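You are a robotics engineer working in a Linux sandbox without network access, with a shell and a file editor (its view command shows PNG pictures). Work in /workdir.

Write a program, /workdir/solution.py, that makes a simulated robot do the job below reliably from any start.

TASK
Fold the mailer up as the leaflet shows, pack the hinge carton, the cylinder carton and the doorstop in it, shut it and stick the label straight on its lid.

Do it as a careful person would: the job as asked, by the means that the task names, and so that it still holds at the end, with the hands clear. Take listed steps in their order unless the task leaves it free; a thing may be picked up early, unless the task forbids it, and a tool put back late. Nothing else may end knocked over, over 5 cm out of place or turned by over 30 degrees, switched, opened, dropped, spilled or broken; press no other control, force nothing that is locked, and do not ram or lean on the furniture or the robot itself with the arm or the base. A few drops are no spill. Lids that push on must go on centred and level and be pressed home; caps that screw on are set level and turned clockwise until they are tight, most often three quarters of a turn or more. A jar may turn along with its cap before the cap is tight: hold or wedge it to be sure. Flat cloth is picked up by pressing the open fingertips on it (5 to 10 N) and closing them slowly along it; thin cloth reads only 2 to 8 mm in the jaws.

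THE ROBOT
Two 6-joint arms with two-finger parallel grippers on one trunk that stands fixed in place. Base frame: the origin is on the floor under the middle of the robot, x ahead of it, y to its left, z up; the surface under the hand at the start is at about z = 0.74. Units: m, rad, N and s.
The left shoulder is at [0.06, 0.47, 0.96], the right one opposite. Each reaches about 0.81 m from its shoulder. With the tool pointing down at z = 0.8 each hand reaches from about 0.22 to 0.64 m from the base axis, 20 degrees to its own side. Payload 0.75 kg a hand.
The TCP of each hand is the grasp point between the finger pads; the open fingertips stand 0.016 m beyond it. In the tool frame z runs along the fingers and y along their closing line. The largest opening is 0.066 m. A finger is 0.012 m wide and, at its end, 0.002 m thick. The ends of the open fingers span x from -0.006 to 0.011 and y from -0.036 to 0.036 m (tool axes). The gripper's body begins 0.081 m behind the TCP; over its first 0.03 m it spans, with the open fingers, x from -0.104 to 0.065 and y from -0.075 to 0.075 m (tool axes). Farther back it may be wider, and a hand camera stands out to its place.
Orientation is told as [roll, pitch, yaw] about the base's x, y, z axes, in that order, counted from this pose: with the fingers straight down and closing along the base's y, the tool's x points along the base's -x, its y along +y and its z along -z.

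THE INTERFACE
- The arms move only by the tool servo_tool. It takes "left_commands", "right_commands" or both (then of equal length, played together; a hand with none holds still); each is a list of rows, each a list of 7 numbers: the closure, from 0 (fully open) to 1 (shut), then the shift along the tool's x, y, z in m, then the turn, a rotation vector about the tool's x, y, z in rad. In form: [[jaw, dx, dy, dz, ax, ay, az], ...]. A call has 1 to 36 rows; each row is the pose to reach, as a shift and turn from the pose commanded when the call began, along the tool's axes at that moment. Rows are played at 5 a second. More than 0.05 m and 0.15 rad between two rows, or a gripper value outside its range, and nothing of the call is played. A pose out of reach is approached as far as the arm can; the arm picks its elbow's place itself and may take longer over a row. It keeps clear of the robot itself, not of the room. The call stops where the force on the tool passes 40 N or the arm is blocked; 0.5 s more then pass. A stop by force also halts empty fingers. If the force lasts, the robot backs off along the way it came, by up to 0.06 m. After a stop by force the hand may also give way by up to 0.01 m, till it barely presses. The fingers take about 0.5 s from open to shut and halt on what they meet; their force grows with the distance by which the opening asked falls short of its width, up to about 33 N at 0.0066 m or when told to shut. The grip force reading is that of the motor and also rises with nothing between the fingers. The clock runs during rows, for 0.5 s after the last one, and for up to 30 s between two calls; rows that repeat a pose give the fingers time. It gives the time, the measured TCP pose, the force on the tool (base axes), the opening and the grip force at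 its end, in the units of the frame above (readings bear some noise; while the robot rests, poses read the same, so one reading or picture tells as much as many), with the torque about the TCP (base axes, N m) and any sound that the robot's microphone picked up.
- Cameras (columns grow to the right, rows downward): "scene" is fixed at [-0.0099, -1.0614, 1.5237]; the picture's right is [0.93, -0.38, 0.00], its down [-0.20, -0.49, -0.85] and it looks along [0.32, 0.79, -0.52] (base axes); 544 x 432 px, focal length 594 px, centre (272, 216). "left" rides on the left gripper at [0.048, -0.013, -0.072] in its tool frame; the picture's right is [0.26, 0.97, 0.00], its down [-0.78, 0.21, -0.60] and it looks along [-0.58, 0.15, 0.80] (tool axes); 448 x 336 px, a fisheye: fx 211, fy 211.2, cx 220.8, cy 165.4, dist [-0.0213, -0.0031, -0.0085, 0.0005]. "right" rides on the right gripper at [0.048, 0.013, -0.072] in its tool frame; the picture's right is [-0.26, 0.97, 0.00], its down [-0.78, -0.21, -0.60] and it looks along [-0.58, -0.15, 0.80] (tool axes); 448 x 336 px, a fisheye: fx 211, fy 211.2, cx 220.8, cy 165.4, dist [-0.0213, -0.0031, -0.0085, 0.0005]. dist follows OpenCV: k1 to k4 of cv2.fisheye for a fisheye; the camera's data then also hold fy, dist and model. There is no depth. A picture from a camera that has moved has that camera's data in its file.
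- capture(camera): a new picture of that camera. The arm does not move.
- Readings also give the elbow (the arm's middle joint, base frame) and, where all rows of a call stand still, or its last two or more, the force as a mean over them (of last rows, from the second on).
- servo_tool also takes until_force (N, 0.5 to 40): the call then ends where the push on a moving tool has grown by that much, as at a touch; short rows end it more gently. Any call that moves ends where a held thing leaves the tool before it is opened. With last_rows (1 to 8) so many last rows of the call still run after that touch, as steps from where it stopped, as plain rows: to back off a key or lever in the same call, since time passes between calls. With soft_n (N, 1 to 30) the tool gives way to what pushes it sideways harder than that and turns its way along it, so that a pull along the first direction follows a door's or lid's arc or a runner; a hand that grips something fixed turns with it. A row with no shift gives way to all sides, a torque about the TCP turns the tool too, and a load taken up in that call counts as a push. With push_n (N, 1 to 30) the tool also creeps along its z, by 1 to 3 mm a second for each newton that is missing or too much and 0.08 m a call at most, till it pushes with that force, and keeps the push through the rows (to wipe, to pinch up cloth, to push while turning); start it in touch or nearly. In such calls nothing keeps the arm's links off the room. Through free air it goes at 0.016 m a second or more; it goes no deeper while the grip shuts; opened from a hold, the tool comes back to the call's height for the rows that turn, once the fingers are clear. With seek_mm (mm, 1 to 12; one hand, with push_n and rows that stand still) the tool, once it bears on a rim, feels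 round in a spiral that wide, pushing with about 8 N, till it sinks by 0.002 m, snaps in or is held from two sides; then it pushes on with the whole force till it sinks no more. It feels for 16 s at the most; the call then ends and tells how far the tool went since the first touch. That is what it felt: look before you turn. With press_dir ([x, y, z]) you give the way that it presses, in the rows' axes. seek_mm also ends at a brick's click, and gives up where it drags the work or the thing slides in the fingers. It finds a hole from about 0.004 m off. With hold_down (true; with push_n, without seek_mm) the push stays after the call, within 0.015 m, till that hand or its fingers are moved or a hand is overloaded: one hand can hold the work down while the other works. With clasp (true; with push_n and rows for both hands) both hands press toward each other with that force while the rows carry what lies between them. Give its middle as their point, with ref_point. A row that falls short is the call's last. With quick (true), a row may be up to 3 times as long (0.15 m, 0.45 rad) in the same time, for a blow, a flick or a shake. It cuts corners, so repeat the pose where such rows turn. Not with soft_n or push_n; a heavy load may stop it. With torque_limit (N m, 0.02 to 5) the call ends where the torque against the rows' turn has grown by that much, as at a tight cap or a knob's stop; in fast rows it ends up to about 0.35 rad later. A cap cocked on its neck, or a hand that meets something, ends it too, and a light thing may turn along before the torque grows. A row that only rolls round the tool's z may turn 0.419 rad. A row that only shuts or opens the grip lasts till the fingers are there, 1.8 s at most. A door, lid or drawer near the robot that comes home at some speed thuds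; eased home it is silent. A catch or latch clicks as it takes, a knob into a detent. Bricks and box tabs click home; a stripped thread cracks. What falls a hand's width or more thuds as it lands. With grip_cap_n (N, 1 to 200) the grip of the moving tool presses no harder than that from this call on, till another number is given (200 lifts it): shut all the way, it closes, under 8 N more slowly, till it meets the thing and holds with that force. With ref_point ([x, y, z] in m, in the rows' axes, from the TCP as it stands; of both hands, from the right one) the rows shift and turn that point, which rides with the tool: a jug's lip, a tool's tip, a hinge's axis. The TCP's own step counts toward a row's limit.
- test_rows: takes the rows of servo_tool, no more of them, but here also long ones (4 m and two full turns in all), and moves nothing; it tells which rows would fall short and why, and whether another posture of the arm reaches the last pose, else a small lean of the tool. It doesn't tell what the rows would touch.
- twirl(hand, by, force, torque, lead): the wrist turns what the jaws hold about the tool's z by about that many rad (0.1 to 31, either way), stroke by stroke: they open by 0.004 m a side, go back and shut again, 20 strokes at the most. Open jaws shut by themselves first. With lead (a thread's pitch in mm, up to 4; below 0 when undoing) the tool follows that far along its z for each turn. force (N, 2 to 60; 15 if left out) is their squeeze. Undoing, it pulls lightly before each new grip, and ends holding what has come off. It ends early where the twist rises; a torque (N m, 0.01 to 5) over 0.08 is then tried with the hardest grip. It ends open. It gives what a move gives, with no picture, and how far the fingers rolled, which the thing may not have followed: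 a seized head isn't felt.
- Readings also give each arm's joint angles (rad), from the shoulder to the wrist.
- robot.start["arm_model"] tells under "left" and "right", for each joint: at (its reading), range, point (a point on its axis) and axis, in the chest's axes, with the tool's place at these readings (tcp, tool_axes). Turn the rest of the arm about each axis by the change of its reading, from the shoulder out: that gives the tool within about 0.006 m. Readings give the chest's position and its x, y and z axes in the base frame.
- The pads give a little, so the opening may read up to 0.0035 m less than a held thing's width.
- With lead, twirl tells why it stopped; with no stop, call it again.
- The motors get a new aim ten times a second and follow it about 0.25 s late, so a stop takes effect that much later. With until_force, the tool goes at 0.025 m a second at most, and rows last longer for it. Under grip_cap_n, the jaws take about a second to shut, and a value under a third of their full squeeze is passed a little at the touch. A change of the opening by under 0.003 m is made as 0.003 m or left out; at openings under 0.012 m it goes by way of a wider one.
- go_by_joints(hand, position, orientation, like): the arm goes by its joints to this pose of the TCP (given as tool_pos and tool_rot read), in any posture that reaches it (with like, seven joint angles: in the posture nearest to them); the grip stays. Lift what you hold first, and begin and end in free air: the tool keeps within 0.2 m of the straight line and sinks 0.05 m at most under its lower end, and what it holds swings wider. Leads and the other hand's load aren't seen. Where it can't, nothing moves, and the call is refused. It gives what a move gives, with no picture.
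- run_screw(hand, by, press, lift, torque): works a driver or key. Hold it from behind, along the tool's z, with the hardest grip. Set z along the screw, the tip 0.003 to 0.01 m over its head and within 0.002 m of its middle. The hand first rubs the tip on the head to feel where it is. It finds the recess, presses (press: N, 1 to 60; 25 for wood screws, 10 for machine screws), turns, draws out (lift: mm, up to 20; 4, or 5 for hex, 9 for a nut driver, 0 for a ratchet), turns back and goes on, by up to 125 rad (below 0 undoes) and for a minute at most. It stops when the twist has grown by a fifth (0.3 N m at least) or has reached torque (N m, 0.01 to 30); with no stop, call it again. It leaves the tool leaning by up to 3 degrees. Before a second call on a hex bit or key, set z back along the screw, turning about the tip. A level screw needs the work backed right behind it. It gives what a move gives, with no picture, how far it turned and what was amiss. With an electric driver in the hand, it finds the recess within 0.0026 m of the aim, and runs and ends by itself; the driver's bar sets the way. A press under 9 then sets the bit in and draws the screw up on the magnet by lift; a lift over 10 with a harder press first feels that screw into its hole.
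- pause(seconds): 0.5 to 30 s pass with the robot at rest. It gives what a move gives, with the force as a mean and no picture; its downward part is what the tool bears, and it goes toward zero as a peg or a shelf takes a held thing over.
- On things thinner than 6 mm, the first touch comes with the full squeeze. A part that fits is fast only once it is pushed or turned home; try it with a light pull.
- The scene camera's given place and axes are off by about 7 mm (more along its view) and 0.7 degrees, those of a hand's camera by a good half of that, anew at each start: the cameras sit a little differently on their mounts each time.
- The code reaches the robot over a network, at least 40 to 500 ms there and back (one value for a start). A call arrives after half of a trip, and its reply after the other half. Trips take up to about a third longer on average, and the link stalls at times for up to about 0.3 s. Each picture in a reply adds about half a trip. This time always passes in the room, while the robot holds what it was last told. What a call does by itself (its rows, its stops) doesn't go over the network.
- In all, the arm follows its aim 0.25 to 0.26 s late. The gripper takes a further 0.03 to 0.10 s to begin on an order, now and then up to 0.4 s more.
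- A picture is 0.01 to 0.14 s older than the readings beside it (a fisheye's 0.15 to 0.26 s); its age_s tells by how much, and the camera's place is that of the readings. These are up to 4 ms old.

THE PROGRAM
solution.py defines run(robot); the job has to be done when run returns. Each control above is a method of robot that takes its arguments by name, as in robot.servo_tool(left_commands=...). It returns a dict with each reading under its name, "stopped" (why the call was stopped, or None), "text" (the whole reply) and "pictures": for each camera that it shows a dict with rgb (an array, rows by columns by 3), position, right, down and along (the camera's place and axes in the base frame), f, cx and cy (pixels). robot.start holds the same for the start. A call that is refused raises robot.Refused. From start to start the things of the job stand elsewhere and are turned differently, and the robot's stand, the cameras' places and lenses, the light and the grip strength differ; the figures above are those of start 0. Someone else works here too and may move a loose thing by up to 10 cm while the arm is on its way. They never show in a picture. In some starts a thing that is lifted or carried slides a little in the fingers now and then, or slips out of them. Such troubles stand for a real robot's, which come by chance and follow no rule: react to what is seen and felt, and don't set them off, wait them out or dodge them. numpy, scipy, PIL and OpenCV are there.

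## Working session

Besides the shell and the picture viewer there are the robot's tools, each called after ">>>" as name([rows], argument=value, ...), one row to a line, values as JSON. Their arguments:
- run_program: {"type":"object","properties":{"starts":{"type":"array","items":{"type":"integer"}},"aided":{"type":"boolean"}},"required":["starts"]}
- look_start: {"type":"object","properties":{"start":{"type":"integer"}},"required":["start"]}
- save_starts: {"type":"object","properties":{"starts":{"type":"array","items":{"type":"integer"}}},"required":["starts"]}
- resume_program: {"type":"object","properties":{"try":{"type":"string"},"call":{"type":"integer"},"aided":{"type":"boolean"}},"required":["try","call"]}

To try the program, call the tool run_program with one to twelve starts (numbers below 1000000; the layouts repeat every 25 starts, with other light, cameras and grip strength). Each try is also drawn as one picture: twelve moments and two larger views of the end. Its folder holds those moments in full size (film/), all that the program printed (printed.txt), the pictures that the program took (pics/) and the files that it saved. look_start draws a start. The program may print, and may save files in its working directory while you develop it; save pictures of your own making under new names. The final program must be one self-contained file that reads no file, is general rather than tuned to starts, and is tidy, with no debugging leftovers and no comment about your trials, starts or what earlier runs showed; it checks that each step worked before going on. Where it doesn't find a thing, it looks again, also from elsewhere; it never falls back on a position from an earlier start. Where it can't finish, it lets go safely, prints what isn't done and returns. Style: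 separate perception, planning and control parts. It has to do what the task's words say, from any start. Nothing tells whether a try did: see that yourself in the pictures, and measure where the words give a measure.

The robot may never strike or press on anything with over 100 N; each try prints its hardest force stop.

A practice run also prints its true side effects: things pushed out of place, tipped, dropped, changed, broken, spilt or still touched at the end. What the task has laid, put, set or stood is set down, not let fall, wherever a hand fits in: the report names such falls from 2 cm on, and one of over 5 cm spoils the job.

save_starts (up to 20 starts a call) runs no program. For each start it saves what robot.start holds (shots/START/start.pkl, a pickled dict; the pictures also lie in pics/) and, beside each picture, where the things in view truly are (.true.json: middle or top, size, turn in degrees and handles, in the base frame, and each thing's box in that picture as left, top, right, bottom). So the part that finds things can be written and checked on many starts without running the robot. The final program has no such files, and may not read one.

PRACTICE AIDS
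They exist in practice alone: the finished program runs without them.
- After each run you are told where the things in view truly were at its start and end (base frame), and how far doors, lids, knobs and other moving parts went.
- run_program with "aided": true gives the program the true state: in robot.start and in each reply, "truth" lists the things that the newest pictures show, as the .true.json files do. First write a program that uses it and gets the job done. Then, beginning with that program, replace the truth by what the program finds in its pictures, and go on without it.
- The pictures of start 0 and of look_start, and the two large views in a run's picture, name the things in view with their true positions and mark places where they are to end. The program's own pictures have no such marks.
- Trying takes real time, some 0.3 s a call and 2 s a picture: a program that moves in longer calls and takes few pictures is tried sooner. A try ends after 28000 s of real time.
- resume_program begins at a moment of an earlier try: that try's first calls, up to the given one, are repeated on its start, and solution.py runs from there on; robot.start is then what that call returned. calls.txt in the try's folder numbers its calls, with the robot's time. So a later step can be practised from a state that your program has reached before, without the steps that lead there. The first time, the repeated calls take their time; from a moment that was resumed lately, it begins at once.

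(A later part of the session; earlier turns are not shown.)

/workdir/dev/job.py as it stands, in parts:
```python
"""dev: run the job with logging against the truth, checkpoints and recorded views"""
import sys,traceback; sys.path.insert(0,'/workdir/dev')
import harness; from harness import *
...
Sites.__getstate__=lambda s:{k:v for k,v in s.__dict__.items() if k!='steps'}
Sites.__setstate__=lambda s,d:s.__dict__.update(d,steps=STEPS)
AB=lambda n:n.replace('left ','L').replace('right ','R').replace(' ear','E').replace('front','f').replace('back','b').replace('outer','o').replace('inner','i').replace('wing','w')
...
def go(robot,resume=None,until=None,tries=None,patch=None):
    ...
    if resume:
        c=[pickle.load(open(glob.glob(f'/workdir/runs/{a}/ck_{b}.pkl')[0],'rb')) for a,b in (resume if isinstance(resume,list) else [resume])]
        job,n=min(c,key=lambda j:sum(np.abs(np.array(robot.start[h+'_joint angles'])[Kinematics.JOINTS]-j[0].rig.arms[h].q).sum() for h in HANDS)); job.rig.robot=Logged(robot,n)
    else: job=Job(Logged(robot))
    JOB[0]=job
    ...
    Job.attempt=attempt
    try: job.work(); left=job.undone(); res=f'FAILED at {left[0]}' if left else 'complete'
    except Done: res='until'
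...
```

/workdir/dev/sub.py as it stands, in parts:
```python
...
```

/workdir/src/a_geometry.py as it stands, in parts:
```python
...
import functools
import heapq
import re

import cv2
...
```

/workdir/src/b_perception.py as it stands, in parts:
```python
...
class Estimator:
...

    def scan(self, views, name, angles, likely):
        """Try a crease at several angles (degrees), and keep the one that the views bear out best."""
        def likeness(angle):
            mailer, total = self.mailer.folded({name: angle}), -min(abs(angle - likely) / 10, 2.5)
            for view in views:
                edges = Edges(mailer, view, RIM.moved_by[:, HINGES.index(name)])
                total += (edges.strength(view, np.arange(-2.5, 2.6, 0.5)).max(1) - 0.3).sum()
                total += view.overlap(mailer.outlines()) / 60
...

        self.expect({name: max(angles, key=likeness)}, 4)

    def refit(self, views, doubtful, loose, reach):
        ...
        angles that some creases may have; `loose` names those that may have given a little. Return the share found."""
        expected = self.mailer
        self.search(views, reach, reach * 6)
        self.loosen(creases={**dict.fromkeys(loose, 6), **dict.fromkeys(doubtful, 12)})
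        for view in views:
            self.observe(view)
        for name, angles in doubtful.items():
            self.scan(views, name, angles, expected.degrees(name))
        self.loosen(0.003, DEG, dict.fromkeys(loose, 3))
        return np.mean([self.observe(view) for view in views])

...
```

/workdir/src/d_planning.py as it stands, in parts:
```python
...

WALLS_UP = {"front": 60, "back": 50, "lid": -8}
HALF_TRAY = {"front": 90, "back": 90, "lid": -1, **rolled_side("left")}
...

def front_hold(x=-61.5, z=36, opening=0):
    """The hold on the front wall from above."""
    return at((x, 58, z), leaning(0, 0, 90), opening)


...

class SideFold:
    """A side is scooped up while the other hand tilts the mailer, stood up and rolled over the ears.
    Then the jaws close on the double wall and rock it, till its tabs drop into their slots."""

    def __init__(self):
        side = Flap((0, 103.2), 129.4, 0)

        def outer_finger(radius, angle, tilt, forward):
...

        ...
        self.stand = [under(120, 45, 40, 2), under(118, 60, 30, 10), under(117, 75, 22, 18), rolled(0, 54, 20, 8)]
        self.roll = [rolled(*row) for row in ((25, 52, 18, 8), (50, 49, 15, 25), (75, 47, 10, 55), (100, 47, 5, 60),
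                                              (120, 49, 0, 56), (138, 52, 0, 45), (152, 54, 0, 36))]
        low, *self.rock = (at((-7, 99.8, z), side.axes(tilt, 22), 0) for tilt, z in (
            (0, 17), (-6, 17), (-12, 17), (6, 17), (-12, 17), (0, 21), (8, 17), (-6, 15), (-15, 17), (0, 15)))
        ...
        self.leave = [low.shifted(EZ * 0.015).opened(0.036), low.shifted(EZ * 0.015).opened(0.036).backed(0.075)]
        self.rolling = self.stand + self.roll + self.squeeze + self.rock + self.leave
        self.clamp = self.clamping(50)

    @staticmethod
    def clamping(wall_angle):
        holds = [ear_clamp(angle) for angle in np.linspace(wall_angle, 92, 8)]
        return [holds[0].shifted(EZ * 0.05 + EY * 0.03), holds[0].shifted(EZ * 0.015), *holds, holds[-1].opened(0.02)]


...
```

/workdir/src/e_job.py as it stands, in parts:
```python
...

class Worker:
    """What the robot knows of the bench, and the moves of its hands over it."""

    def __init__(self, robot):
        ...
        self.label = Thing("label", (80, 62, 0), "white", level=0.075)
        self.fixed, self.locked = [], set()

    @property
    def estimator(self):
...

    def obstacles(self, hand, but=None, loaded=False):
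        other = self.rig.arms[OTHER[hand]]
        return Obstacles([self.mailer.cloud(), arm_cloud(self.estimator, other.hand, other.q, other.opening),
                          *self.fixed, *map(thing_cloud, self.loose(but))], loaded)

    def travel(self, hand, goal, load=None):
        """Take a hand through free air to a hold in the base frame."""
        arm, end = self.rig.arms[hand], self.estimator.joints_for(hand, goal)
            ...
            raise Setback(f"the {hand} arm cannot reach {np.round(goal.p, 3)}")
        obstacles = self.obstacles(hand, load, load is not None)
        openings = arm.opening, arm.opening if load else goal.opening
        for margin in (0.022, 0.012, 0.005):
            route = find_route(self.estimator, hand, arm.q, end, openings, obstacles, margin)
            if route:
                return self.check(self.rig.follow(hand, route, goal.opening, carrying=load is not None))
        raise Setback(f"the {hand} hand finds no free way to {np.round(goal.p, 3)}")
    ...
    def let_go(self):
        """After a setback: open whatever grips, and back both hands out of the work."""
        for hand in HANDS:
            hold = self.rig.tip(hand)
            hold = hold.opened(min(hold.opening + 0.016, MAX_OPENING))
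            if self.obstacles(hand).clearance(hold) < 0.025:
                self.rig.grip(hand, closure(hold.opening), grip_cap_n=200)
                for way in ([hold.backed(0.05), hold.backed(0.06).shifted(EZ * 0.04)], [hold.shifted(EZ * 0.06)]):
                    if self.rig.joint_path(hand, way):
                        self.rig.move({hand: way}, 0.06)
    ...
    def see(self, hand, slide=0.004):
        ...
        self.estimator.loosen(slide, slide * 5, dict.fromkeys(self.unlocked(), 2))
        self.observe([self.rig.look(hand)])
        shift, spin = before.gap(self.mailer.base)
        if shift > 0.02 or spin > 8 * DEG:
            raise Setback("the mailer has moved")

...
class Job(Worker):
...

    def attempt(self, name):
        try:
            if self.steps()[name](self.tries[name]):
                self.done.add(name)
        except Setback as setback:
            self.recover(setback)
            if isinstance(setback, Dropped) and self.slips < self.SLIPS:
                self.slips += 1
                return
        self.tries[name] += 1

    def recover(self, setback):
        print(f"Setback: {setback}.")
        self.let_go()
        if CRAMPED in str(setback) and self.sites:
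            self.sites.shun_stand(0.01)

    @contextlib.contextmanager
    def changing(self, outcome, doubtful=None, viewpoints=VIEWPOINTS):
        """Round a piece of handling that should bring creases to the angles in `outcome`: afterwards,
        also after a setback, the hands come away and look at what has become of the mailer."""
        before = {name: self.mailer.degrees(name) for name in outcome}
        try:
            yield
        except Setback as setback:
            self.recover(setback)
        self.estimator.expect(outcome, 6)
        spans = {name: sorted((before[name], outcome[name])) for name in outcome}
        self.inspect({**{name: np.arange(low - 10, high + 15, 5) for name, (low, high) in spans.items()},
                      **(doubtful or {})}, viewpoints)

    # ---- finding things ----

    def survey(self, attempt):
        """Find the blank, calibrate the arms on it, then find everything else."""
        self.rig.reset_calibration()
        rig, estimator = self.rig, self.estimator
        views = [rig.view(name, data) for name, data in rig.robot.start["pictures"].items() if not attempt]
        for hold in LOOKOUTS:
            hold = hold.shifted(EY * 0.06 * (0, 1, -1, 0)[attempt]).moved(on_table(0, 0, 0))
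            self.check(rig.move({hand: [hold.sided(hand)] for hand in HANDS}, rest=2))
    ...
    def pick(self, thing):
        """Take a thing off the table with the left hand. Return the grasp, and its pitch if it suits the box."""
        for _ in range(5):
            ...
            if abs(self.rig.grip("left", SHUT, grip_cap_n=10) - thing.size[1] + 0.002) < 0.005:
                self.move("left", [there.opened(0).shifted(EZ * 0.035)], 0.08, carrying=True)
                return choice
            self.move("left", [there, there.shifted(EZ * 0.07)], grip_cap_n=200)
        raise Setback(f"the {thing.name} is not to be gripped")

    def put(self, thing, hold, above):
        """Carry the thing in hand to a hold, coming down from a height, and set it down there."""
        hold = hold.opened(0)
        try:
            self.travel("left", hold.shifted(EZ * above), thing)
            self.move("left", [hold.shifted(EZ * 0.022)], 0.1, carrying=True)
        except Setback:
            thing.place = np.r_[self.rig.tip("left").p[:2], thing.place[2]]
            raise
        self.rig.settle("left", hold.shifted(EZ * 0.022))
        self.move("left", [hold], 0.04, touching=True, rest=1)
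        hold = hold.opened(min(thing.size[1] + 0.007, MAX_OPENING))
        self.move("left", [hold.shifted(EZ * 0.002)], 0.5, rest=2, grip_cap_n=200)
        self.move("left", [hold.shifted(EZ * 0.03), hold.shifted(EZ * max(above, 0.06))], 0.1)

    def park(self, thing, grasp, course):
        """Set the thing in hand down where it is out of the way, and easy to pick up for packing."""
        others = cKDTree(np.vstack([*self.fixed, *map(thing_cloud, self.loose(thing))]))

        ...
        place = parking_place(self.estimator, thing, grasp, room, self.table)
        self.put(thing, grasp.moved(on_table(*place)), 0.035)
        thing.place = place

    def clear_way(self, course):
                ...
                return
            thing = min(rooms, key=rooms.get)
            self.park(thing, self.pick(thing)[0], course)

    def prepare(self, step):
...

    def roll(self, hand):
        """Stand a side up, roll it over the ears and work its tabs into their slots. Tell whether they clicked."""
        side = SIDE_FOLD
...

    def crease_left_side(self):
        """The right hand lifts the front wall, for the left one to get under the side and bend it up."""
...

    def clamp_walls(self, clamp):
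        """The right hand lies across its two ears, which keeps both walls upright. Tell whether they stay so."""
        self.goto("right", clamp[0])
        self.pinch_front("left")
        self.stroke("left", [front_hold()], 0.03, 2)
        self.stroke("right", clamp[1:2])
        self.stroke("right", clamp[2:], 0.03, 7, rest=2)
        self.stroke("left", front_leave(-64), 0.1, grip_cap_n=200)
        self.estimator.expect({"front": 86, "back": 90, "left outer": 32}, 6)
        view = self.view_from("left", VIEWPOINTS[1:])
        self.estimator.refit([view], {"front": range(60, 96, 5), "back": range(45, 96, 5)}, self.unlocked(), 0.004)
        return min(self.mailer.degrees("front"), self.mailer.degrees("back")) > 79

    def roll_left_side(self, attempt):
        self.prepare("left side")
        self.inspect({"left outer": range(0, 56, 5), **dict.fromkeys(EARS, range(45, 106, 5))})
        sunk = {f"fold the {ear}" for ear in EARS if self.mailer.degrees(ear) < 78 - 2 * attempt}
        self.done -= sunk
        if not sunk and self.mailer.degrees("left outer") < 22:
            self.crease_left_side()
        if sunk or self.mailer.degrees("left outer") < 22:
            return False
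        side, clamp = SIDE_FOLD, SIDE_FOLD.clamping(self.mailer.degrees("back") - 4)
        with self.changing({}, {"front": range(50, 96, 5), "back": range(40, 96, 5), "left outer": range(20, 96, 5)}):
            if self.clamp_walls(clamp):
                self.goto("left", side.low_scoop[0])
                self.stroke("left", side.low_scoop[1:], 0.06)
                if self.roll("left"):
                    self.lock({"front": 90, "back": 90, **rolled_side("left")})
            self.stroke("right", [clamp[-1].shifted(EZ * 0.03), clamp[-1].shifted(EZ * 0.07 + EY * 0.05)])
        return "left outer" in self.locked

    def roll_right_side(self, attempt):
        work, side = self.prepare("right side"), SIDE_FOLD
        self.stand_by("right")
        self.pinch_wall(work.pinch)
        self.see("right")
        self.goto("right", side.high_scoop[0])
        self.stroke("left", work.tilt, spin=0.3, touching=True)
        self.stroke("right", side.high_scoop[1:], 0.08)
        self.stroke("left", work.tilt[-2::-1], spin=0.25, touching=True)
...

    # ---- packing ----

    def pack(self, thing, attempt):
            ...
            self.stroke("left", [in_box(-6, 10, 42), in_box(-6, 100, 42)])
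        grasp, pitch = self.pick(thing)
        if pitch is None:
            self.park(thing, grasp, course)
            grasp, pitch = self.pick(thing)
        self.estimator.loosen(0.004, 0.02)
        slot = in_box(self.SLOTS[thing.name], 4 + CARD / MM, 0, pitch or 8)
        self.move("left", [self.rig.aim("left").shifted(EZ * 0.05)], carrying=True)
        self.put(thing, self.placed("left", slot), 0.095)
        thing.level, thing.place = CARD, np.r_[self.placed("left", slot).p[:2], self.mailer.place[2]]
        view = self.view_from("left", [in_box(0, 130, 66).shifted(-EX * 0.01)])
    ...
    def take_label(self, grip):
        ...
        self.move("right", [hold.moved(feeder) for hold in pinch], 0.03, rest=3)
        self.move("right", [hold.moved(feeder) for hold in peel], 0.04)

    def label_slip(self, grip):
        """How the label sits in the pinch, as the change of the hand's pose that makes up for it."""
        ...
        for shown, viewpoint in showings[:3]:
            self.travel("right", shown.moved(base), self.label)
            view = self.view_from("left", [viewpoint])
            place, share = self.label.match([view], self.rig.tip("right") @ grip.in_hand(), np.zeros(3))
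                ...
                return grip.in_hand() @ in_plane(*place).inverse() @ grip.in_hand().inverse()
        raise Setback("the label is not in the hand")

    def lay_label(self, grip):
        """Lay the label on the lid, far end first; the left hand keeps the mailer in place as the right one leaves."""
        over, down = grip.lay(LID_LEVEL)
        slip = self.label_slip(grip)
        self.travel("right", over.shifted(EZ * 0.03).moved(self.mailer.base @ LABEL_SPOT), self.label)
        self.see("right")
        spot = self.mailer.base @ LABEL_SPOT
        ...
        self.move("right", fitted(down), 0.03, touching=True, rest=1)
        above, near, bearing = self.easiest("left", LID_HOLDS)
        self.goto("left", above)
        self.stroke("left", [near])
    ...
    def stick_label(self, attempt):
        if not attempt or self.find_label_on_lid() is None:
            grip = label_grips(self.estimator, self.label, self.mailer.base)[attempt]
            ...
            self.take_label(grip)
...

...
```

```bash
cd /workdir; grep -h "LOST" runs/07[45]*/log.txt | sed 's/^ *\[[0-9]*\] //; s/<attempt.* \([lr]*\) LOST/ \1 LOST/' | awk '{print $1,$2,$4}' | sort | uniq -c | sort -rn | head -20; python3 - <<'E'
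import sys; sys.path.insert(0,'/workdir/dev')
from sub import *
sub('src/d_planning.py',[
('''        self.roll = [rolled(*row) for row in ((25, 52, 18, 8), (50, 49, 15, 25), (75, 47, 10, 55), (100, 47, 5, 60),
                                              (120, 49, 0, 56), (138, 52, 0, 45), (152, 54, 0, 36))]
''','''        self.roll = {row[0]: rolled(*row) for row in ((25, 52, 18, 30), (50, 49, 15, 58), (75, 47, 10, 64), (100, 47, 5, 63),
                                                      (120, 49, 0, 57), (138, 52, 0, 45), (152, 54, 0, 36))}
'''),
('''        self.rolling = self.stand + self.roll + self.squeeze + self.rock + self.leave
        self.clamp = self.clamping(50)
''','''        self.rolling = self.stand + self.roll_from(0) + self.squeeze + self.rock + self.leave
        self.clamp = self.clamping(50)

    def roll_from(self, curl):
        return [hold for angle, hold in self.roll.items() if angle > min(curl, 95)]

    def stand_curled(self, outer, curl):
        """The way to stand up a side that has sprung back from a roll, with its end curled inward by some degrees."""
        def by_end(angle, gap, tilt, opening):
            shape = {"left outer": angle, "left top": curl * 0.4, "left inner": curl * 0.6}
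            point = on_panel("left inner", shape, (-7, 224, -gap)).p / MM
            return at(point, self.flap.axes(tilt, 22), opening, -self.flap.finger)

        def by_wall(angle, gap, tilt, opening):
            return at(self.flap.point(54, angle, gap) - EX * 7, self.flap.axes(tilt, 22), opening, self.flap.finger)

        key, openings = (by_end, (30, 30, 45, 58)) if curl < 75 else (by_wall, (66, 66, 62, 56))
        holds = [key(*row) for row in zip(np.linspace(outer, 88, 4), (9, 2, 2, 2), (44, 36, 27, 16), openings)]
        return [holds[0].backed(0.06)] + holds
'''),
('''        side = Flap((0, 103.2), 129.4, 0)
''','''        side = self.flap = Flap((0, 103.2), 129.4, 0)
'''),
('''        return [holds[0].shifted(EZ * 0.05 + EY * 0.03), holds[0].shifted(EZ * 0.015), *holds, holds[-1].opened(0.02)]
''','''        return [holds[0].shifted(EZ * 0.05 + EY * 0.03), holds[0].shifted(EZ * 0.015), *holds, spread_clamp(2)]
'''),
('''class SideFold:
''','''def spread_clamp(roll):
    """The fingers spread over both ears, rolled by some degrees so as to bear more on the back one."""
    hold = ear_clamp(92)
    return Hold(Pose(hold.p, turn(hold.R[:, 2] * -roll * DEG) @ hold.R), 0.02)


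class SideFold:
'''),
('''def front_hold(x=-61.5, z=36, opening=0):
    """The hold on the front wall from above."""
    return at((x, 58, z), leaning(0, 0, 90), opening)
''','''def front_hold(x=-61.5, z=36, opening=0):
    """The hold on the front wall from above."""
    return at((x, 52, z), leaning(0, 0, 90), opening)
''')])
sub('src/b_perception.py',[
('''    def scan(self, views, name, angles, likely):
        """Try a crease at several angles (degrees), and keep the one that the views bear out best."""
        def likeness(angle):
            mailer, total = self.mailer.folded({name: angle}), -min(abs(angle - likely) / 10, 2.5)
            for view in views:
                edges = Edges(mailer, view, RIM.moved_by[:, HINGES.index(name)])
''','''    def scan(self, views, spans, expected):
        """Try creases at all the angles (degrees) in their spans, and keep what the views bear out best."""
        def likeness(angles):
            mailer = self.mailer.folded(angles)
            total = -min(sum(abs(angle - expected.degrees(name)) for name, angle in angles.items()) / 10, 2.5)
            for view in views:
                edges = Edges(mailer, view, RIM.moved_by[:, [HINGES.index(name) for name in angles]].any(1))
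'''),
('''        self.expect({name: max(angles, key=likeness)}, 4)
''','''        self.expect(max((dict(zip(spans, angles)) for angles in itertools.product(*spans.values())), key=likeness), 4)
'''),
('''        expected = self.mailer
        self.search(views, reach, reach * 6)
''','''        expected = self.mailer
        for hand in HANDS:
            if f"{hand} inner" in doubtful:
                self.scan(views, {name: doubtful[name][::2] for name in (f"{hand} outer", f"{hand} inner")}, expected)
        self.search(views, reach, reach * 6)
'''),
('''            self.scan(views, name, angles, expected.degrees(name))
''','''            self.scan(views, {name: angles}, expected)
''')])
sub('src/a_geometry.py',[('import heapq\n','import heapq\nimport itertools\n')])
cut('src/e_job.py','    def roll(self, hand):','    def crease_left_side','''    def curl(self, hand):
        """By how many degrees the end of a side is bent inward."""
        return self.mailer.degrees(f"{hand} top") + self.mailer.degrees(f"{hand} inner")

    def get_under(self, hand):
        """Take a hand to a side that stands off the table. Return the way on, which stands the side up."""
        side = SIDE_FOLD
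        if self.curl(hand) > 25:
            way = side.stand_curled(self.mailer.degrees(f"{hand} outer"), self.curl(hand))
        else:
            way = side.low_scoop + side.stand
        self.goto(hand, way[0])
        return way[1:]

    def roll(self, hand, stand):
        """Stand a side up, roll it over the ears and work its tabs into their slots. Tell whether they clicked."""
        side, curl = SIDE_FOLD, self.curl(hand)
        outer, top, inner = (f"{hand} {part}" for part in ("outer", "top", "inner"))
        self.rig.heard = ""
        self.stroke(hand, stand, 0.06)
        self.estimator.expect({outer: 45, top: 25}, 8)
        self.stroke(hand, side.roll_from(curl), 0.045, touching=True, grip_cap_n=200)
        self.estimator.expect({outer: 52, top: 35, inner: 70}, 8)
        self.stroke(hand, side.squeeze, 0.03, touching=True, rest=3)
        for hold in side.rock:
            if "click" not in self.rig.heard:
                self.stroke(hand, [hold], spin=0.15, touching=True, rest=2)
        if "click" in self.rig.heard:
            self.lock({"front": 90, "back": 90, **rolled_side(hand)})
        self.stroke(hand, side.squeeze[1:] + side.leave)

''')
cut('src/e_job.py','    def clamp_walls(self, clamp):','    # ---- packing ----','''    def clamp_walls(self, clamp):
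        """The right hand lies across its two ears, which keeps both walls upright. Tell whether they stay so."""
        self.goto("right", clamp[0])
        self.pinch_front("left")
        self.stroke("left", [front_hold()], 0.03, 2)
        self.stroke("right", clamp[1:2])
        self.stroke("right", clamp[2:], 0.03, 7, rest=2)
        self.stroke("left", front_leave(-64), 0.1, grip_cap_n=200)
        self.estimator.expect({"front": 87, "back": 88}, 6)
        roll = CLAMP_ROLL
        for _ in range(4):
            view = self.view_from("left", VIEWPOINTS[1:])
            self.estimator.refit([view], {"front": range(60, 96, 5), "back": range(45, 96, 5)}, self.unlocked(), 0.004)
            front, back = self.mailer.degrees("front"), self.mailer.degrees("back")
            if min(front, back) > 85 or min(front, back) < 70:
                break
            roll += np.clip(front - back, -7, 7)
            self.stroke("right", [spread_clamp(roll)], 0.03, 7, spin=0.15, rest=2)
        return min(front, back) > 82

    def roll_left_side(self, attempt):
        self.prepare("left side")
        if self.curl("left") < 25:
            least = dict.fromkeys(EARS, 78 - 2 * attempt)
            self.inspect({"left outer": range(0, 56, 5), **dict.fromkeys(EARS, range(45, 106, 5))}, least=least)
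            sunk = {f"fold the {ear}" for ear in EARS if self.mailer.degrees(ear) < least[ear]}
            self.done -= sunk
            if not sunk and self.mailer.degrees("left outer") < 22:
                self.crease_left_side()
            if sunk or self.mailer.degrees("left outer") < 22:
                return False
        clamp, sprung = SIDE_FOLD.clamping(self.mailer.degrees("back") - 4), {"front": 66, "back": 55}
        with self.changing({}, {"front": range(50, 96, 5), "back": range(40, 96, 5), **side_spans("left")}):
            if self.clamp_walls(clamp):
                self.roll("left", self.get_under("left"))
            self.stroke("right", [clamp[-1].shifted(EZ * 0.03), clamp[-1].shifted(EZ * 0.07 + EY * 0.05)])
            self.estimator.expect({wall: angle for wall, angle in sprung.items() if wall not in self.locked}, 8)
        return "left outer" in self.locked

    def roll_right_side(self, attempt):
        work, side = self.prepare("right side"), SIDE_FOLD
        self.stand_by("right")
        with self.changing({}, side_spans("right")):
            self.pinch_wall(work.pinch)
            self.see("right")
            if self.mailer.degrees("right outer") < 22:
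                self.goto("right", side.high_scoop[0])
                self.stroke("left", work.tilt, spin=0.3, touching=True)
                self.stroke("right", side.high_scoop[1:], 0.08)
                self.stroke("left", work.tilt[-2::-1], spin=0.25, touching=True)
                stand = side.stand
            else:
                stand = self.get_under("right")
            self.stroke("left", [work.pinch], 0.03, 3)
            self.roll("right", stand)
            self.release_wall()
        return "right outer" in self.locked

''')
sub('src/e_job.py',[('''work its tabs into their slots. Tell whether they clicked."""''','''work its tabs into their slots, where they click."""'''),
('''        self.observe([self.rig.look(hand)])
        shift, spin = before.gap(self.mailer.base)
        if shift > 0.02 or spin > 8 * DEG:
''','''        found = self.observe([self.rig.look(hand)])
        shift, spin = before.gap(self.mailer.base)
        if shift > 0.02 or spin > 8 * DEG or (unsure and not found):
'''),
])
sub('src/d_planning.py',[('''*holds, spread_clamp(2)]''','''*holds, spread_clamp(CLAMP_ROLL)]'''),
('''def spread_clamp(roll):''','''CLAMP_ROLL = 2


def spread_clamp(roll):'''),
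('''WALLS_UP = {''','''def side_spans(hand):
    """The angles that a side may have after a roll that has not clicked."""
    return {f"{hand} outer": range(0, 96, 5), f"{hand} inner": range(-20, 111, 5)}


WALLS_UP = {''')])
E
cd /tmp; python3 -c "
import sys; sys.path.insert(0,'/workdir/dev')
from job import *
for r in (0,8):
  h=spread_clamp(r); print(r,h([[0,.01,-.025],[0,-.01,-.025]])*1e3)
for o,c in ((52,105),(45,48)):
  for h in SIDE_FOLD.stand_curled(o,c)+SIDE_FOLD.roll_from(c)[:1]: print((h([[0,h.opening/2,0],[0,-h.opening/2,0]])*1e3)[:,1:].round(0).tolist(),end=' ')
  print()
"
```

```text
      1 roll_left_side:509 lr 0.16
      1 pinch_wall:357<roll_right_side:521 l 0.49
      1 pinch_wall:357<roll_right_side:521 l 0.16
      1 lay_label:662<stick_label:689 r 0.46
      1 fold_ear:439 lr 0.37
0 [[  9.9 103.   60.3]
 [-10.1 103.   60.3]]
8 [[  9.8 103.4  58.9]
 [-10.  102.7  61.6]]
[[182.0, 78.0], [135.0, 124.0]] [[144.0, 38.0], [96.0, 84.0]] [[129.0, 49.0], [75.0, 88.0]] [[118.0, 53.0], [63.0, 81.0]] [[107.0, 55.0], [53.0, 71.0]] [[115.0, 57.0], [52.0, 63.0]] 
[[219.0, 123.0], [197.0, 143.0]] [[180.0, 83.0], [159.0, 103.0]] [[149.0, 94.0], [125.0, 112.0]] [[137.0, 93.0], [97.0, 114.0]] [[125.0, 93.0], [69.0, 109.0]] [[122.0, 86.0], [66.0, 101.0]] 
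```

```bash
cd /workdir; python3 - <<'E'
import sys; sys.path.insert(0,'/workdir/dev')
from sub import *
sub('src/e_job.py',[
('''        self.fixed, self.locked = [], set()
''','''        self.fixed, self.locked = [], set()
        self.load = dict.fromkeys(HANDS)        # what each hand carries, and by which grasp
'''),
('''    def obstacles(self, hand, but=None, loaded=False):
        other = self.rig.arms[OTHER[hand]]
        return Obstacles([self.mailer.cloud(), arm_cloud(self.estimator, other.hand, other.q, other.opening),
                          *self.fixed, *map(thing_cloud, self.loose(but))], loaded)

    def travel(self, hand, goal, load=None):
''','''    def obstacles(self, hand):
        other, load = self.rig.arms[OTHER[hand]], self.load[hand]
        return Obstacles([self.mailer.cloud(), arm_cloud(self.estimator, other.hand, other.q, other.opening),
                          *self.fixed, *map(thing_cloud, self.loose(load and load.thing))], bool(load))

    def travel(self, hand, goal):
'''),
('''        obstacles = self.obstacles(hand, load, load is not None)
        openings = arm.opening, arm.opening if load else goal.opening
''','''        obstacles, loaded = self.obstacles(hand), bool(self.load[hand])
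        openings = arm.opening, arm.opening if loaded else goal.opening
'''),
('''route, goal.opening, carrying=load is not None))''','''route, 0.0 if loaded else goal.opening, carrying=loaded))'''),
('''        """After a setback: open whatever grips, and back both hands out of the work."""
        for hand in HANDS:
            hold = self.rig.tip(hand)
            hold = hold.opened(min(hold.opening + 0.016, MAX_OPENING))
            if self.obstacles(hand).clearance(hold) < 0.025:
                self.rig.grip(hand, closure(hold.opening), grip_cap_n=200)
                for way in ([hold.backed(0.05), hold.backed(0.06).shifted(EZ * 0.04)], [hold.shifted(EZ * 0.06)]):
''','''        """After a setback: let go of the mailer, and back both hands out of the work."""
        for hand in HANDS:
            hold = self.rig.tip(hand)
            hold = hold.opened(0 if self.load[hand] else min(hold.opening + 0.016, MAX_OPENING))
            if not self.load[hand] and self.rig.arms[hand].jaw == SHUT:
                self.rig.grip(hand, closure(hold.opening), grip_cap_n=200)
            if self.obstacles(hand).clearance(hold) < 0.025:
                for way in ([hold.backed(0.05), hold.backed(0.06).shifted(EZ * 0.04)], [hold.shifted(EZ * 0.06)]):
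'''),
('''        found = self.observe([self.rig.look(hand)])
        shift, spin = before.gap(self.mailer.base)
        if shift > 0.02 or spin > 8 * DEG or (unsure and not found):
''','''        view = self.rig.look(hand)
        found = self.observe([view]) or self.estimator.observe(view) > 0.33
        shift, spin = before.gap(self.mailer.base)
        if shift > 0.02 or spin > 8 * DEG or not found:
'''),
('''class Worker:
''','''Load = collections.namedtuple("Load", "thing grasp")


class Worker:
'''),
('''                self.move("left", [there.opened(0).shifted(EZ * 0.035)], 0.08, carrying=True)
''','''                self.load["left"] = Load(thing, choice[0])
                self.move("left", [there.opened(0).shifted(EZ * 0.035)], 0.08, carrying=True)
'''),
('''    def put(self, thing, hold, above):
        """Carry the thing in hand to a hold, coming down from a height, and set it down there."""
        hold = hold.opened(0)
        try:
            self.travel("left", hold.shifted(EZ * above), thing)
            self.move("left", [hold.shifted(EZ * 0.022)], 0.1, carrying=True)
        except Setback:
            thing.place = np.r_[self.rig.tip("left").p[:2], thing.place[2]]
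            raise
        self.rig.settle("left", hold.shifted(EZ * 0.022))
        self.move("left", [hold], 0.04, touching=True, rest=1)
        hold = hold.opened(min(thing.size[1] + 0.007, MAX_OPENING))
''','''    def put(self, hold, above):
        """Carry the thing in hand to a hold, coming down from a height, and set it down there."""
        hold = hold.opened(0)
        self.travel("left", hold.shifted(EZ * above))
        self.move("left", [hold.shifted(EZ * 0.022)], 0.1, carrying=True)
        self.rig.settle("left", hold.shifted(EZ * 0.022))
        self.move("left", [hold], 0.04, touching=True, rest=1)
        hold = hold.opened(min(self.load["left"].thing.size[1] + 0.007, MAX_OPENING))
        self.load["left"] = None
'''),
('''    def park(self, thing, grasp, course):
        """Set the thing in hand down where it is out of the way, and easy to pick up for packing."""
''','''    def put_back(self):
        """Set the thing in hand down where it was taken from."""
        thing, grasp = self.load["left"]
        self.put(grasp.moved(thing.pose), 0.035)

    def park(self, course):
        """Set the thing in hand down where it is out of the way, and easy to pick up for packing."""
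        thing, grasp = self.load["left"]
'''),
('''        self.put(thing, grasp.moved(on_table(*place)), 0.035)
''','''        self.put(grasp.moved(on_table(*place)), 0.035)
'''),
('''            thing = min(rooms, key=rooms.get)
            self.park(thing, self.pick(thing)[0], course)
''','''            self.pick(min(rooms, key=rooms.get))
            self.park(course)
'''),
('''Return the grasp, and its pitch if it suits the box."""''','''Return the grasp's pitch if it suits the box, else None."""'''),
('''                return choice
''','''                return choice[1]
'''),
('''        grasp, pitch = self.pick(thing)
        if pitch is None:
            self.park(thing, grasp, course)
            grasp, pitch = self.pick(thing)
''','''        pitch = self.pick(thing)
        if pitch is None:
            self.park(course)
            pitch = self.pick(thing)
'''),
('''        self.put(thing, self.placed("left", slot), 0.095)
''','''        self.put(self.placed("left", slot), 0.095)
'''),
('''            self.travel("right", shown.moved(base), self.label)
''','''            self.travel("right", shown.moved(base))
'''),
('''.moved(self.mailer.base @ LABEL_SPOT), self.label)
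''','''.moved(self.mailer.base @ LABEL_SPOT))
'''),
('''        self.move("right", [hold.moved(feeder) for hold in peel], 0.04)
''','''        self.load["right"] = Load(label, grip)
        self.move("right", [hold.moved(feeder) for hold in peel], 0.04)
'''),
('''        raise Setback("the label is not in the hand")
''','''        self.load["right"] = None
        raise Setback("the label is not in the hand")
'''),
('''    def lay_label(self, grip):
        """Lay the label on the lid, far end first; the left hand keeps the mailer in place as the right one leaves."""
''','''    def lay_label(self):
        """Lay the label on the lid, far end first; the left hand keeps the mailer in place as the right one leaves."""
        grip = self.load["right"].grasp
'''),
('''        above, near, bearing = self.easiest("left", LID_HOLDS)
''','''        self.load["right"] = None
        above, near, bearing = self.easiest("left", LID_HOLDS)
'''),
('''        if not attempt or self.find_label_on_lid() is None:
            grip = label_grips(self.estimator, self.label, self.mailer.base)[attempt]
            self.stand_by("left", VIEWPOINTS[2:])
            self.take_label(grip)
            self.lay_label(grip)
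''','''        if not self.load["right"] and self.find_label_on_lid() is None:
            self.stand_by("left", VIEWPOINTS[2:])
            self.take_label(label_grips(self.estimator, self.label, self.mailer.base)[attempt])
        if self.load["right"]:
            self.lay_label()
'''),
('''def run(robot):
    job = Job(robot)
    job.work()
''','''def run(robot):
    job = Job(robot)
    job.work()
    job.withdraw()
'''),
])
cut('src/e_job.py','    def attempt(self, name):','    @contextlib.contextmanager','''    def attempt(self, name):
        try:
            if self.steps()[name](self.tries[name]):
                self.done.add(name)
        except Setback as setback:
            with contextlib.suppress(Setback):
                self.recover(setback)
                if self.sites:
                    self.inspect({})
            if isinstance(setback, Dropped) and self.slips < self.SLIPS:
                self.slips += 1
                return
        self.tries[name] += 1

    def recover(self, setback):
        """Get the hands out of the work, and keep in mind what has gone wrong."""
        print(f"Setback: {setback}.")
        if isinstance(setback, Dropped):
            hand = "right" if self.load["right"] else "left"
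            if hand == "left" and self.load[hand]:
                self.load[hand].thing.place[:2] = self.rig.tip(hand).p[:2]
            self.load[hand] = None
        if CRAMPED in str(setback) and self.sites:
            self.sites.shun_stand(0.01)
        self.let_go()
        if self.load["left"]:
            self.put_back()

    def withdraw(self):
        """Leave the bench with nothing in the hands, and both of them clear of the work."""
        with contextlib.suppress(Setback):
            if self.load["left"]:
                self.put_back()
            if self.load["right"]:
                self.return_label()
        for hand in HANDS:
            with contextlib.suppress(Setback):
                self.travel(hand, LOOKOUTS[0].sided(hand).moved(on_table(0, 0, 0)))

''')
sub('src/e_job.py',[('''    def label_slip(self, grip):''','''    def return_label(self):
        """Lay the label back on the feeder."""
        grip, feeder = self.load["right"].grasp, on_table(*self.label.place)
        over, down = grip.lay(self.label.level / MM)
        self.travel("right", over.shifted(EZ * 0.03).moved(feeder))
        self.load["right"] = None
        self.move("right", [hold.moved(feeder) for hold in [over] + down + grip.leave(self.label.level / MM)], 0.03)

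    def label_slip(self, grip):''')])
sub('dev/job.py',[("job.rig.robot=Logged(robot,n)\n","job.rig.robot=Logged(robot,n); job.__dict__.setdefault('load',dict.fromkeys(HANDS)); job.rig.__dict__.setdefault('gains',{k:colour_gains(cv2.imread(f'/workdir/runs/{job.run}/pics/000_{k}.png')[...,::-1]) for k in ('scene',)+HANDS}) if not hasattr(job.rig,'gains') else 0\n"),
("for a,b in (resume if isinstance(resume,list) else [resume])]\n","for a,b in (resume if isinstance(resume,list) else [resume])]\n        for (j,_),(a,b) in zip(c,resume if isinstance(resume,list) else [resume]): j.run=a\n"),
("try: job.work(); left","try: job.work(); job.withdraw(); left"),
("Sites.__setstate__=lambda s,d:s.__dict__.update(d,steps=STEPS)","Sites.__setstate__=lambda s,d:s.__dict__.update({'stand':d['fixed'][:1],'things':[d['fixed']],**d},steps=STEPS)")])
E
grep -h "== [78] " runs/075_start116/log.txt runs/075_start124/log.txt runs/075_start107/log.txt; cat > solution.py <<'E'
import sys; sys.path.insert(0,'/workdir/dev')
from job import *
def run(robot): go(robot,resume=[('075_start116',7),('075_start124',7),('075_start107',8)],until=8,tries=3)
E
python3 -c "
import sys; sys.path.insert(0,'dev'); import job"
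```

```text
== 7 roll the left side call 226 t=434 real 445
== 7 roll the left side AGAIN call 303 t=580 real 600
== 7 roll the left side AGAIN call 381 t=744 real 727
== 7 roll the left side call 210 t=399 real 408
== 7 roll the left side AGAIN call 285 t=539 real 565
== 7 roll the left side call 196 t=477 real 475
== 8 roll the right side call 252 t=610 real 606
== 8 roll the right side AGAIN call 285 t=685 real 673
== 8 roll the right side AGAIN call 292 t=700 real 684
```

```bash
cd /workdir; cat solution.py; ls; wc -l src/*.py; ls runs 2>/dev/null | tail -5; cat dev/job.py
```

```text
import sys; sys.path.insert(0,'/workdir/dev')
from job import *
def run(robot): go(robot,resume=[('075_start116',7),('075_start124',7),('075_start107',8)],until=8,tries=3)
dev
pics
runs
shots
solution.py
src
start0
tmp
   380 src/a_geometry.py
   607 src/b_perception.py
   252 src/c_control.py
   699 src/d_planning.py
   789 src/e_job.py
  2727 total
075_start115
075_start116
075_start119
075_start124
078_start3
"""dev: run the job with logging against the truth, checkpoints and recorded views"""
import sys,traceback; sys.path.insert(0,'/workdir/dev')
import harness; from harness import *
LOG=[None]
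def log(*a,**k):
    if LOG[0] is None: LOG[0]=open('log.txt','w')
    print(*a,**k,file=LOG[0],flush=True)
sol.print=harness.print=log
Sites.__getstate__=lambda s:{k:v for k,v in s.__dict__.items() if k!='steps'}
Sites.__setstate__=lambda s,d:s.__dict__.update({'stand':d['fixed'][:1],'things':[d['fixed']],**d},steps=STEPS)
AB=lambda n:n.replace('left ','L').replace('right ','R').replace(' ear','E').replace('front','f').replace('back','b').replace('outer','o').replace('inner','i').replace('wing','w')
def tangles(f):
    A={k:v['now'] for k,v in f.items() if 'now' in v}
    m=f.get('mailer')
    if m and m['tilt']<2:
        R=turn(-EZ*(m['yaw']+90)*DEG)
        def ang(part):
            for h in HANDS:
                e=f.get(f'{h} {part}')
                if e and 'axis' in e:
                    a=R@np.array(e['axis'])*SIDE[h]; return a
        a=ang('front ear')
        if a is not None: A.setdefault('front',np.arctan2(-a[2],a[0])/DEG)
        a=ang('back ear')
        if a is not None: A.setdefault('back',np.arctan2(a[2],a[0])/DEG)
        a=ang('wing')
        if a is not None:
            t=np.arctan2(a[2],a[0])/DEG; t+=360*(t<-90)
            if 'back' in A: A.setdefault('lid',t-A['back'])
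    return A
def caller(skip=('move','stroke','goto','travel','observe','view_from','rise','check','see','inspect','changing','stand_by')):
    return '<'.join([f'{f.name}:{f.lineno}' for f in traceback.extract_stack() if 'e_job' in f.filename and f.name not in skip+('achieve','work')][::-1][:2])
look0=Rig.look; VIEWS=[]
def look(s,name):
    s.robot.fresh={}; v=look0(s,name); v.truth=dict(s.robot.fresh); v.no=s.robot.n; return v
Rig.look=look
def report(job,views,ok):
    m=job.mailer; T={}
    for v in views: T.update(v.truth or {})
    out=f'  [{job.rig.robot.n}] {caller()} {"".join(v.name[0] for v in views)} {"" if ok else "LOST "}{" ".join("%.2f"%x for x in SH[-len(views):])} {np.round(m.place*[1e3,1e3,57.3])}'
    if 'mailer' in T:
        t=T['mailer']; out+=f" d{np.round(np.r_[m.place[:2]*1e3-np.array(t['centre'][:2])*1e3,wrap(m.place[2]-(t['yaw']+90)*DEG)/DEG])}"+(f" TILT{t['tilt']}" if t['tilt']>1 else '')
    A=tangles(T)
    for k in HINGES:
        e,t=m.degrees(k),A.get(k)
        if k in job.locked and (t is None or abs(t-e)<4): continue
        if abs(e)>2 or (t is not None and abs(t)>2): out+=f' {AB(k)}={e:.0f}'+('' if t is None else '' if abs(t-e)<2.5 else f'/{t:.0f}'+('!' if abs(t-e)>7 else ''))+('?' if t is None else '')
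    log(out)
SH=[]; obs0=Estimator.observe
def eobs(s,*a): SH.append(obs0(s,*a)); return SH[-1]
Estimator.observe=eobs
wobs=Worker.observe
def observe(s,views,*a,**k):
    prior=(s.estimator.x.copy(),s.estimator.P.copy()); ok=wobs(s,views,*a,**k); report(s,views,ok)
    pickle.dump((views,prior,s.estimator,caller(),ok),open(f'obs_{s.rig.robot.n:04d}.pkl','wb')); return ok
Worker.observe=observe
refit0=Estimator.refit; JOB=[None]
def refit(s,views,doubtful,loose,reach):
    prior=(s.x.copy(),s.P.copy()); r=refit0(s,views,doubtful,loose,reach)
    if JOB[0]:
        report(JOB[0],views,r>.6); s.args=(doubtful,loose,reach); pickle.dump((views,prior,s,'inspect'+caller(),True),open(f'obs_{JOB[0].rig.robot.n:04d}.pkl','wb'))
    return r
Estimator.refit=refit
fit0=Thing.fit
def fit(s,views,place,*a,**k):
    r=fit0(s,views,place,*a,**k); T={}
    for v in views: T.update(getattr(v,'truth',None) or {})
    t=T.get(s.name); d=''
    if t and s.place is not None: d=f" d{np.round(np.r_[s.place[:2]*1e3-np.array(t['centre'][:2])*1e3,wrap(s.place[2]-(t['yaw']+90*(s.name=='label'))*DEG,np.pi)/DEG*(not s.round)])} z{t['centre'][2]} t{t['tilt']}"
    log(f'  fit {s.name} {r:.2f} {None if s.place is None else np.round(s.place*[1e3,1e3,57.3])}{d}')
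    if len(views)<3: pickle.dump((views,s,place),open(f'fit_{views[-1].no:04d}.pkl','wb'))
    return r
Thing.fit=fit
match0=Thing.match
def match(s,views,plane,place):
    p,r=match0(s,views,plane,place)
    if s.name=='label' and 'fit' not in [f.name for f in traceback.extract_stack()]:
        T={}
        for v in views: T.update(v.truth or {})
        t=T.get('label'); m=T.get('mailer'); log(f"  label {r:.2f} {np.round(p*[1e3,1e3,57.3],1)} true {t and (t['centre'],t['yaw'],t['tilt'])} {m and (m['centre'],m['yaw'])}")
        pickle.dump((views,s,plane,p),open(f'label_{views[-1].no:04d}.pkl','wb'))
    return p,r
Thing.match=match
send0=Rig._send
def send(s,steps,options):
    r=send0(s,steps,options); h=list(steps[0])[0]; a=s.arms[h]
    if a.touching or r or len(steps)==3:
        B=s.estimator.mailer.base; log(f'    {s.robot.n} {caller()} {"".join(k[0] for k in steps[0])} at{np.round(B.inverse()(s.tip(h).p)*1e3)} off{np.round(B.R.T@(s.tip(h).p-s.aim(h).p)*1e3)} o{a.opening*1e3:.1f} Fz{a.force[2]:.0f}')
    for k in HANDS:
        if k not in steps[0]:
            z=s.tip(k).p.copy()
            if k in LAST and np.linalg.norm(z-LAST[k])>.0015: log(f'    {s.robot.n} idle {k} moved {np.round((z-LAST[k])*1e3)} Fz{s.arms[k].force[2]:.0f}')
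        LAST[k]=s.tip(k).p.copy()
    return r
LAST={}
def peek(job,tag,cams=('scene','left','right')):
    r=job.rig.robot; r.fresh={}
    for c in cams: cv2.imwrite(f'peek_{tag}_{c}.png',np.asarray(r.capture(camera=c)['pictures'][c]['rgb'])[...,::-1])
    m=r.fresh.get('mailer'); log(f'  PEEK {tag}',m and (m['centre'],m['yaw']+90,m['tilt']),' '.join(f'{AB(k)}={v:.0f}' for k,v in tangles(r.fresh).items() if abs(v)>1))
Rig._send=send
felt0=Rig.felt
def felt(s,h,z):
    b=s.tip(h).p[2]; felt0(s,h,z); log(f'    felt {h} {(s.tip(h).p[2]-b)*1e3:.1f}')
Rig.felt=felt
class Done(BaseException): pass
def go(robot,resume=None,until=None,tries=None,patch=None):
    """resume: (run number, step index) ; until: last step index"""
    t0=time.time()
    if resume:
        c=[pickle.load(open(glob.glob(f'/workdir/runs/{a}/ck_{b}.pkl')[0],'rb')) for a,b in (resume if isinstance(resume,list) else [resume])]
        for (j,_),(a,b) in zip(c,resume if isinstance(resume,list) else [resume]): j.run=a
        job,n=min(c,key=lambda j:sum(np.abs(np.array(robot.start[h+'_joint angles'])[Kinematics.JOINTS]-j[0].rig.arms[h].q).sum() for h in HANDS)); job.rig.robot=Logged(robot,n); job.__dict__.setdefault('load',dict.fromkeys(HANDS)); job.rig.__dict__.setdefault('gains',{k:colour_gains(cv2.imread(f'/workdir/runs/{job.run}/pics/000_{k}.png')[...,::-1]) for k in ('scene',)+HANDS}) if not hasattr(job.rig,'gains') else 0
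    else: job=Job(Logged(robot))
    JOB[0]=job
    if tries: job.TRIES=tries
    if patch: patch(job)
    names=list(job.steps()); att=Job.attempt; S=[]
    def attempt(s,name):
        k=names.index(name); a=s.tries[name]
        if until is not None and k>until: raise Done
        r=s.rig.robot; s.rig.robot=None; pickle.dump((s,r.n),open(f'ck_{k}{"abcdef"[a-1] if a else ""}.pkl','wb')); s.rig.robot=r
        log(f'== {k} {name} {"AGAIN " if a else ""}call {r.n} t={r.time:.0f} real {time.time()-t0:.0f}')
        if a: S.append(f'{k}x{a+1}')
        att(s,name)
    Job.attempt=attempt
    try: job.work(); job.withdraw(); left=job.undone(); res=f'FAILED at {left[0]}' if left else 'complete'
    except Done: res='until'
    except Exception: log(traceback.format_exc()); res='CRASH '+traceback.format_exc()[-300:]
    r=job.rig.robot; job.rig.robot=None; pickle.dump((job,r.n),open('ck_end.pkl','wb'))
    log(f'== end {res} call {r.n} t={r.time:.0f} real {time.time()-t0:.0f}'); print(res,*S)
```

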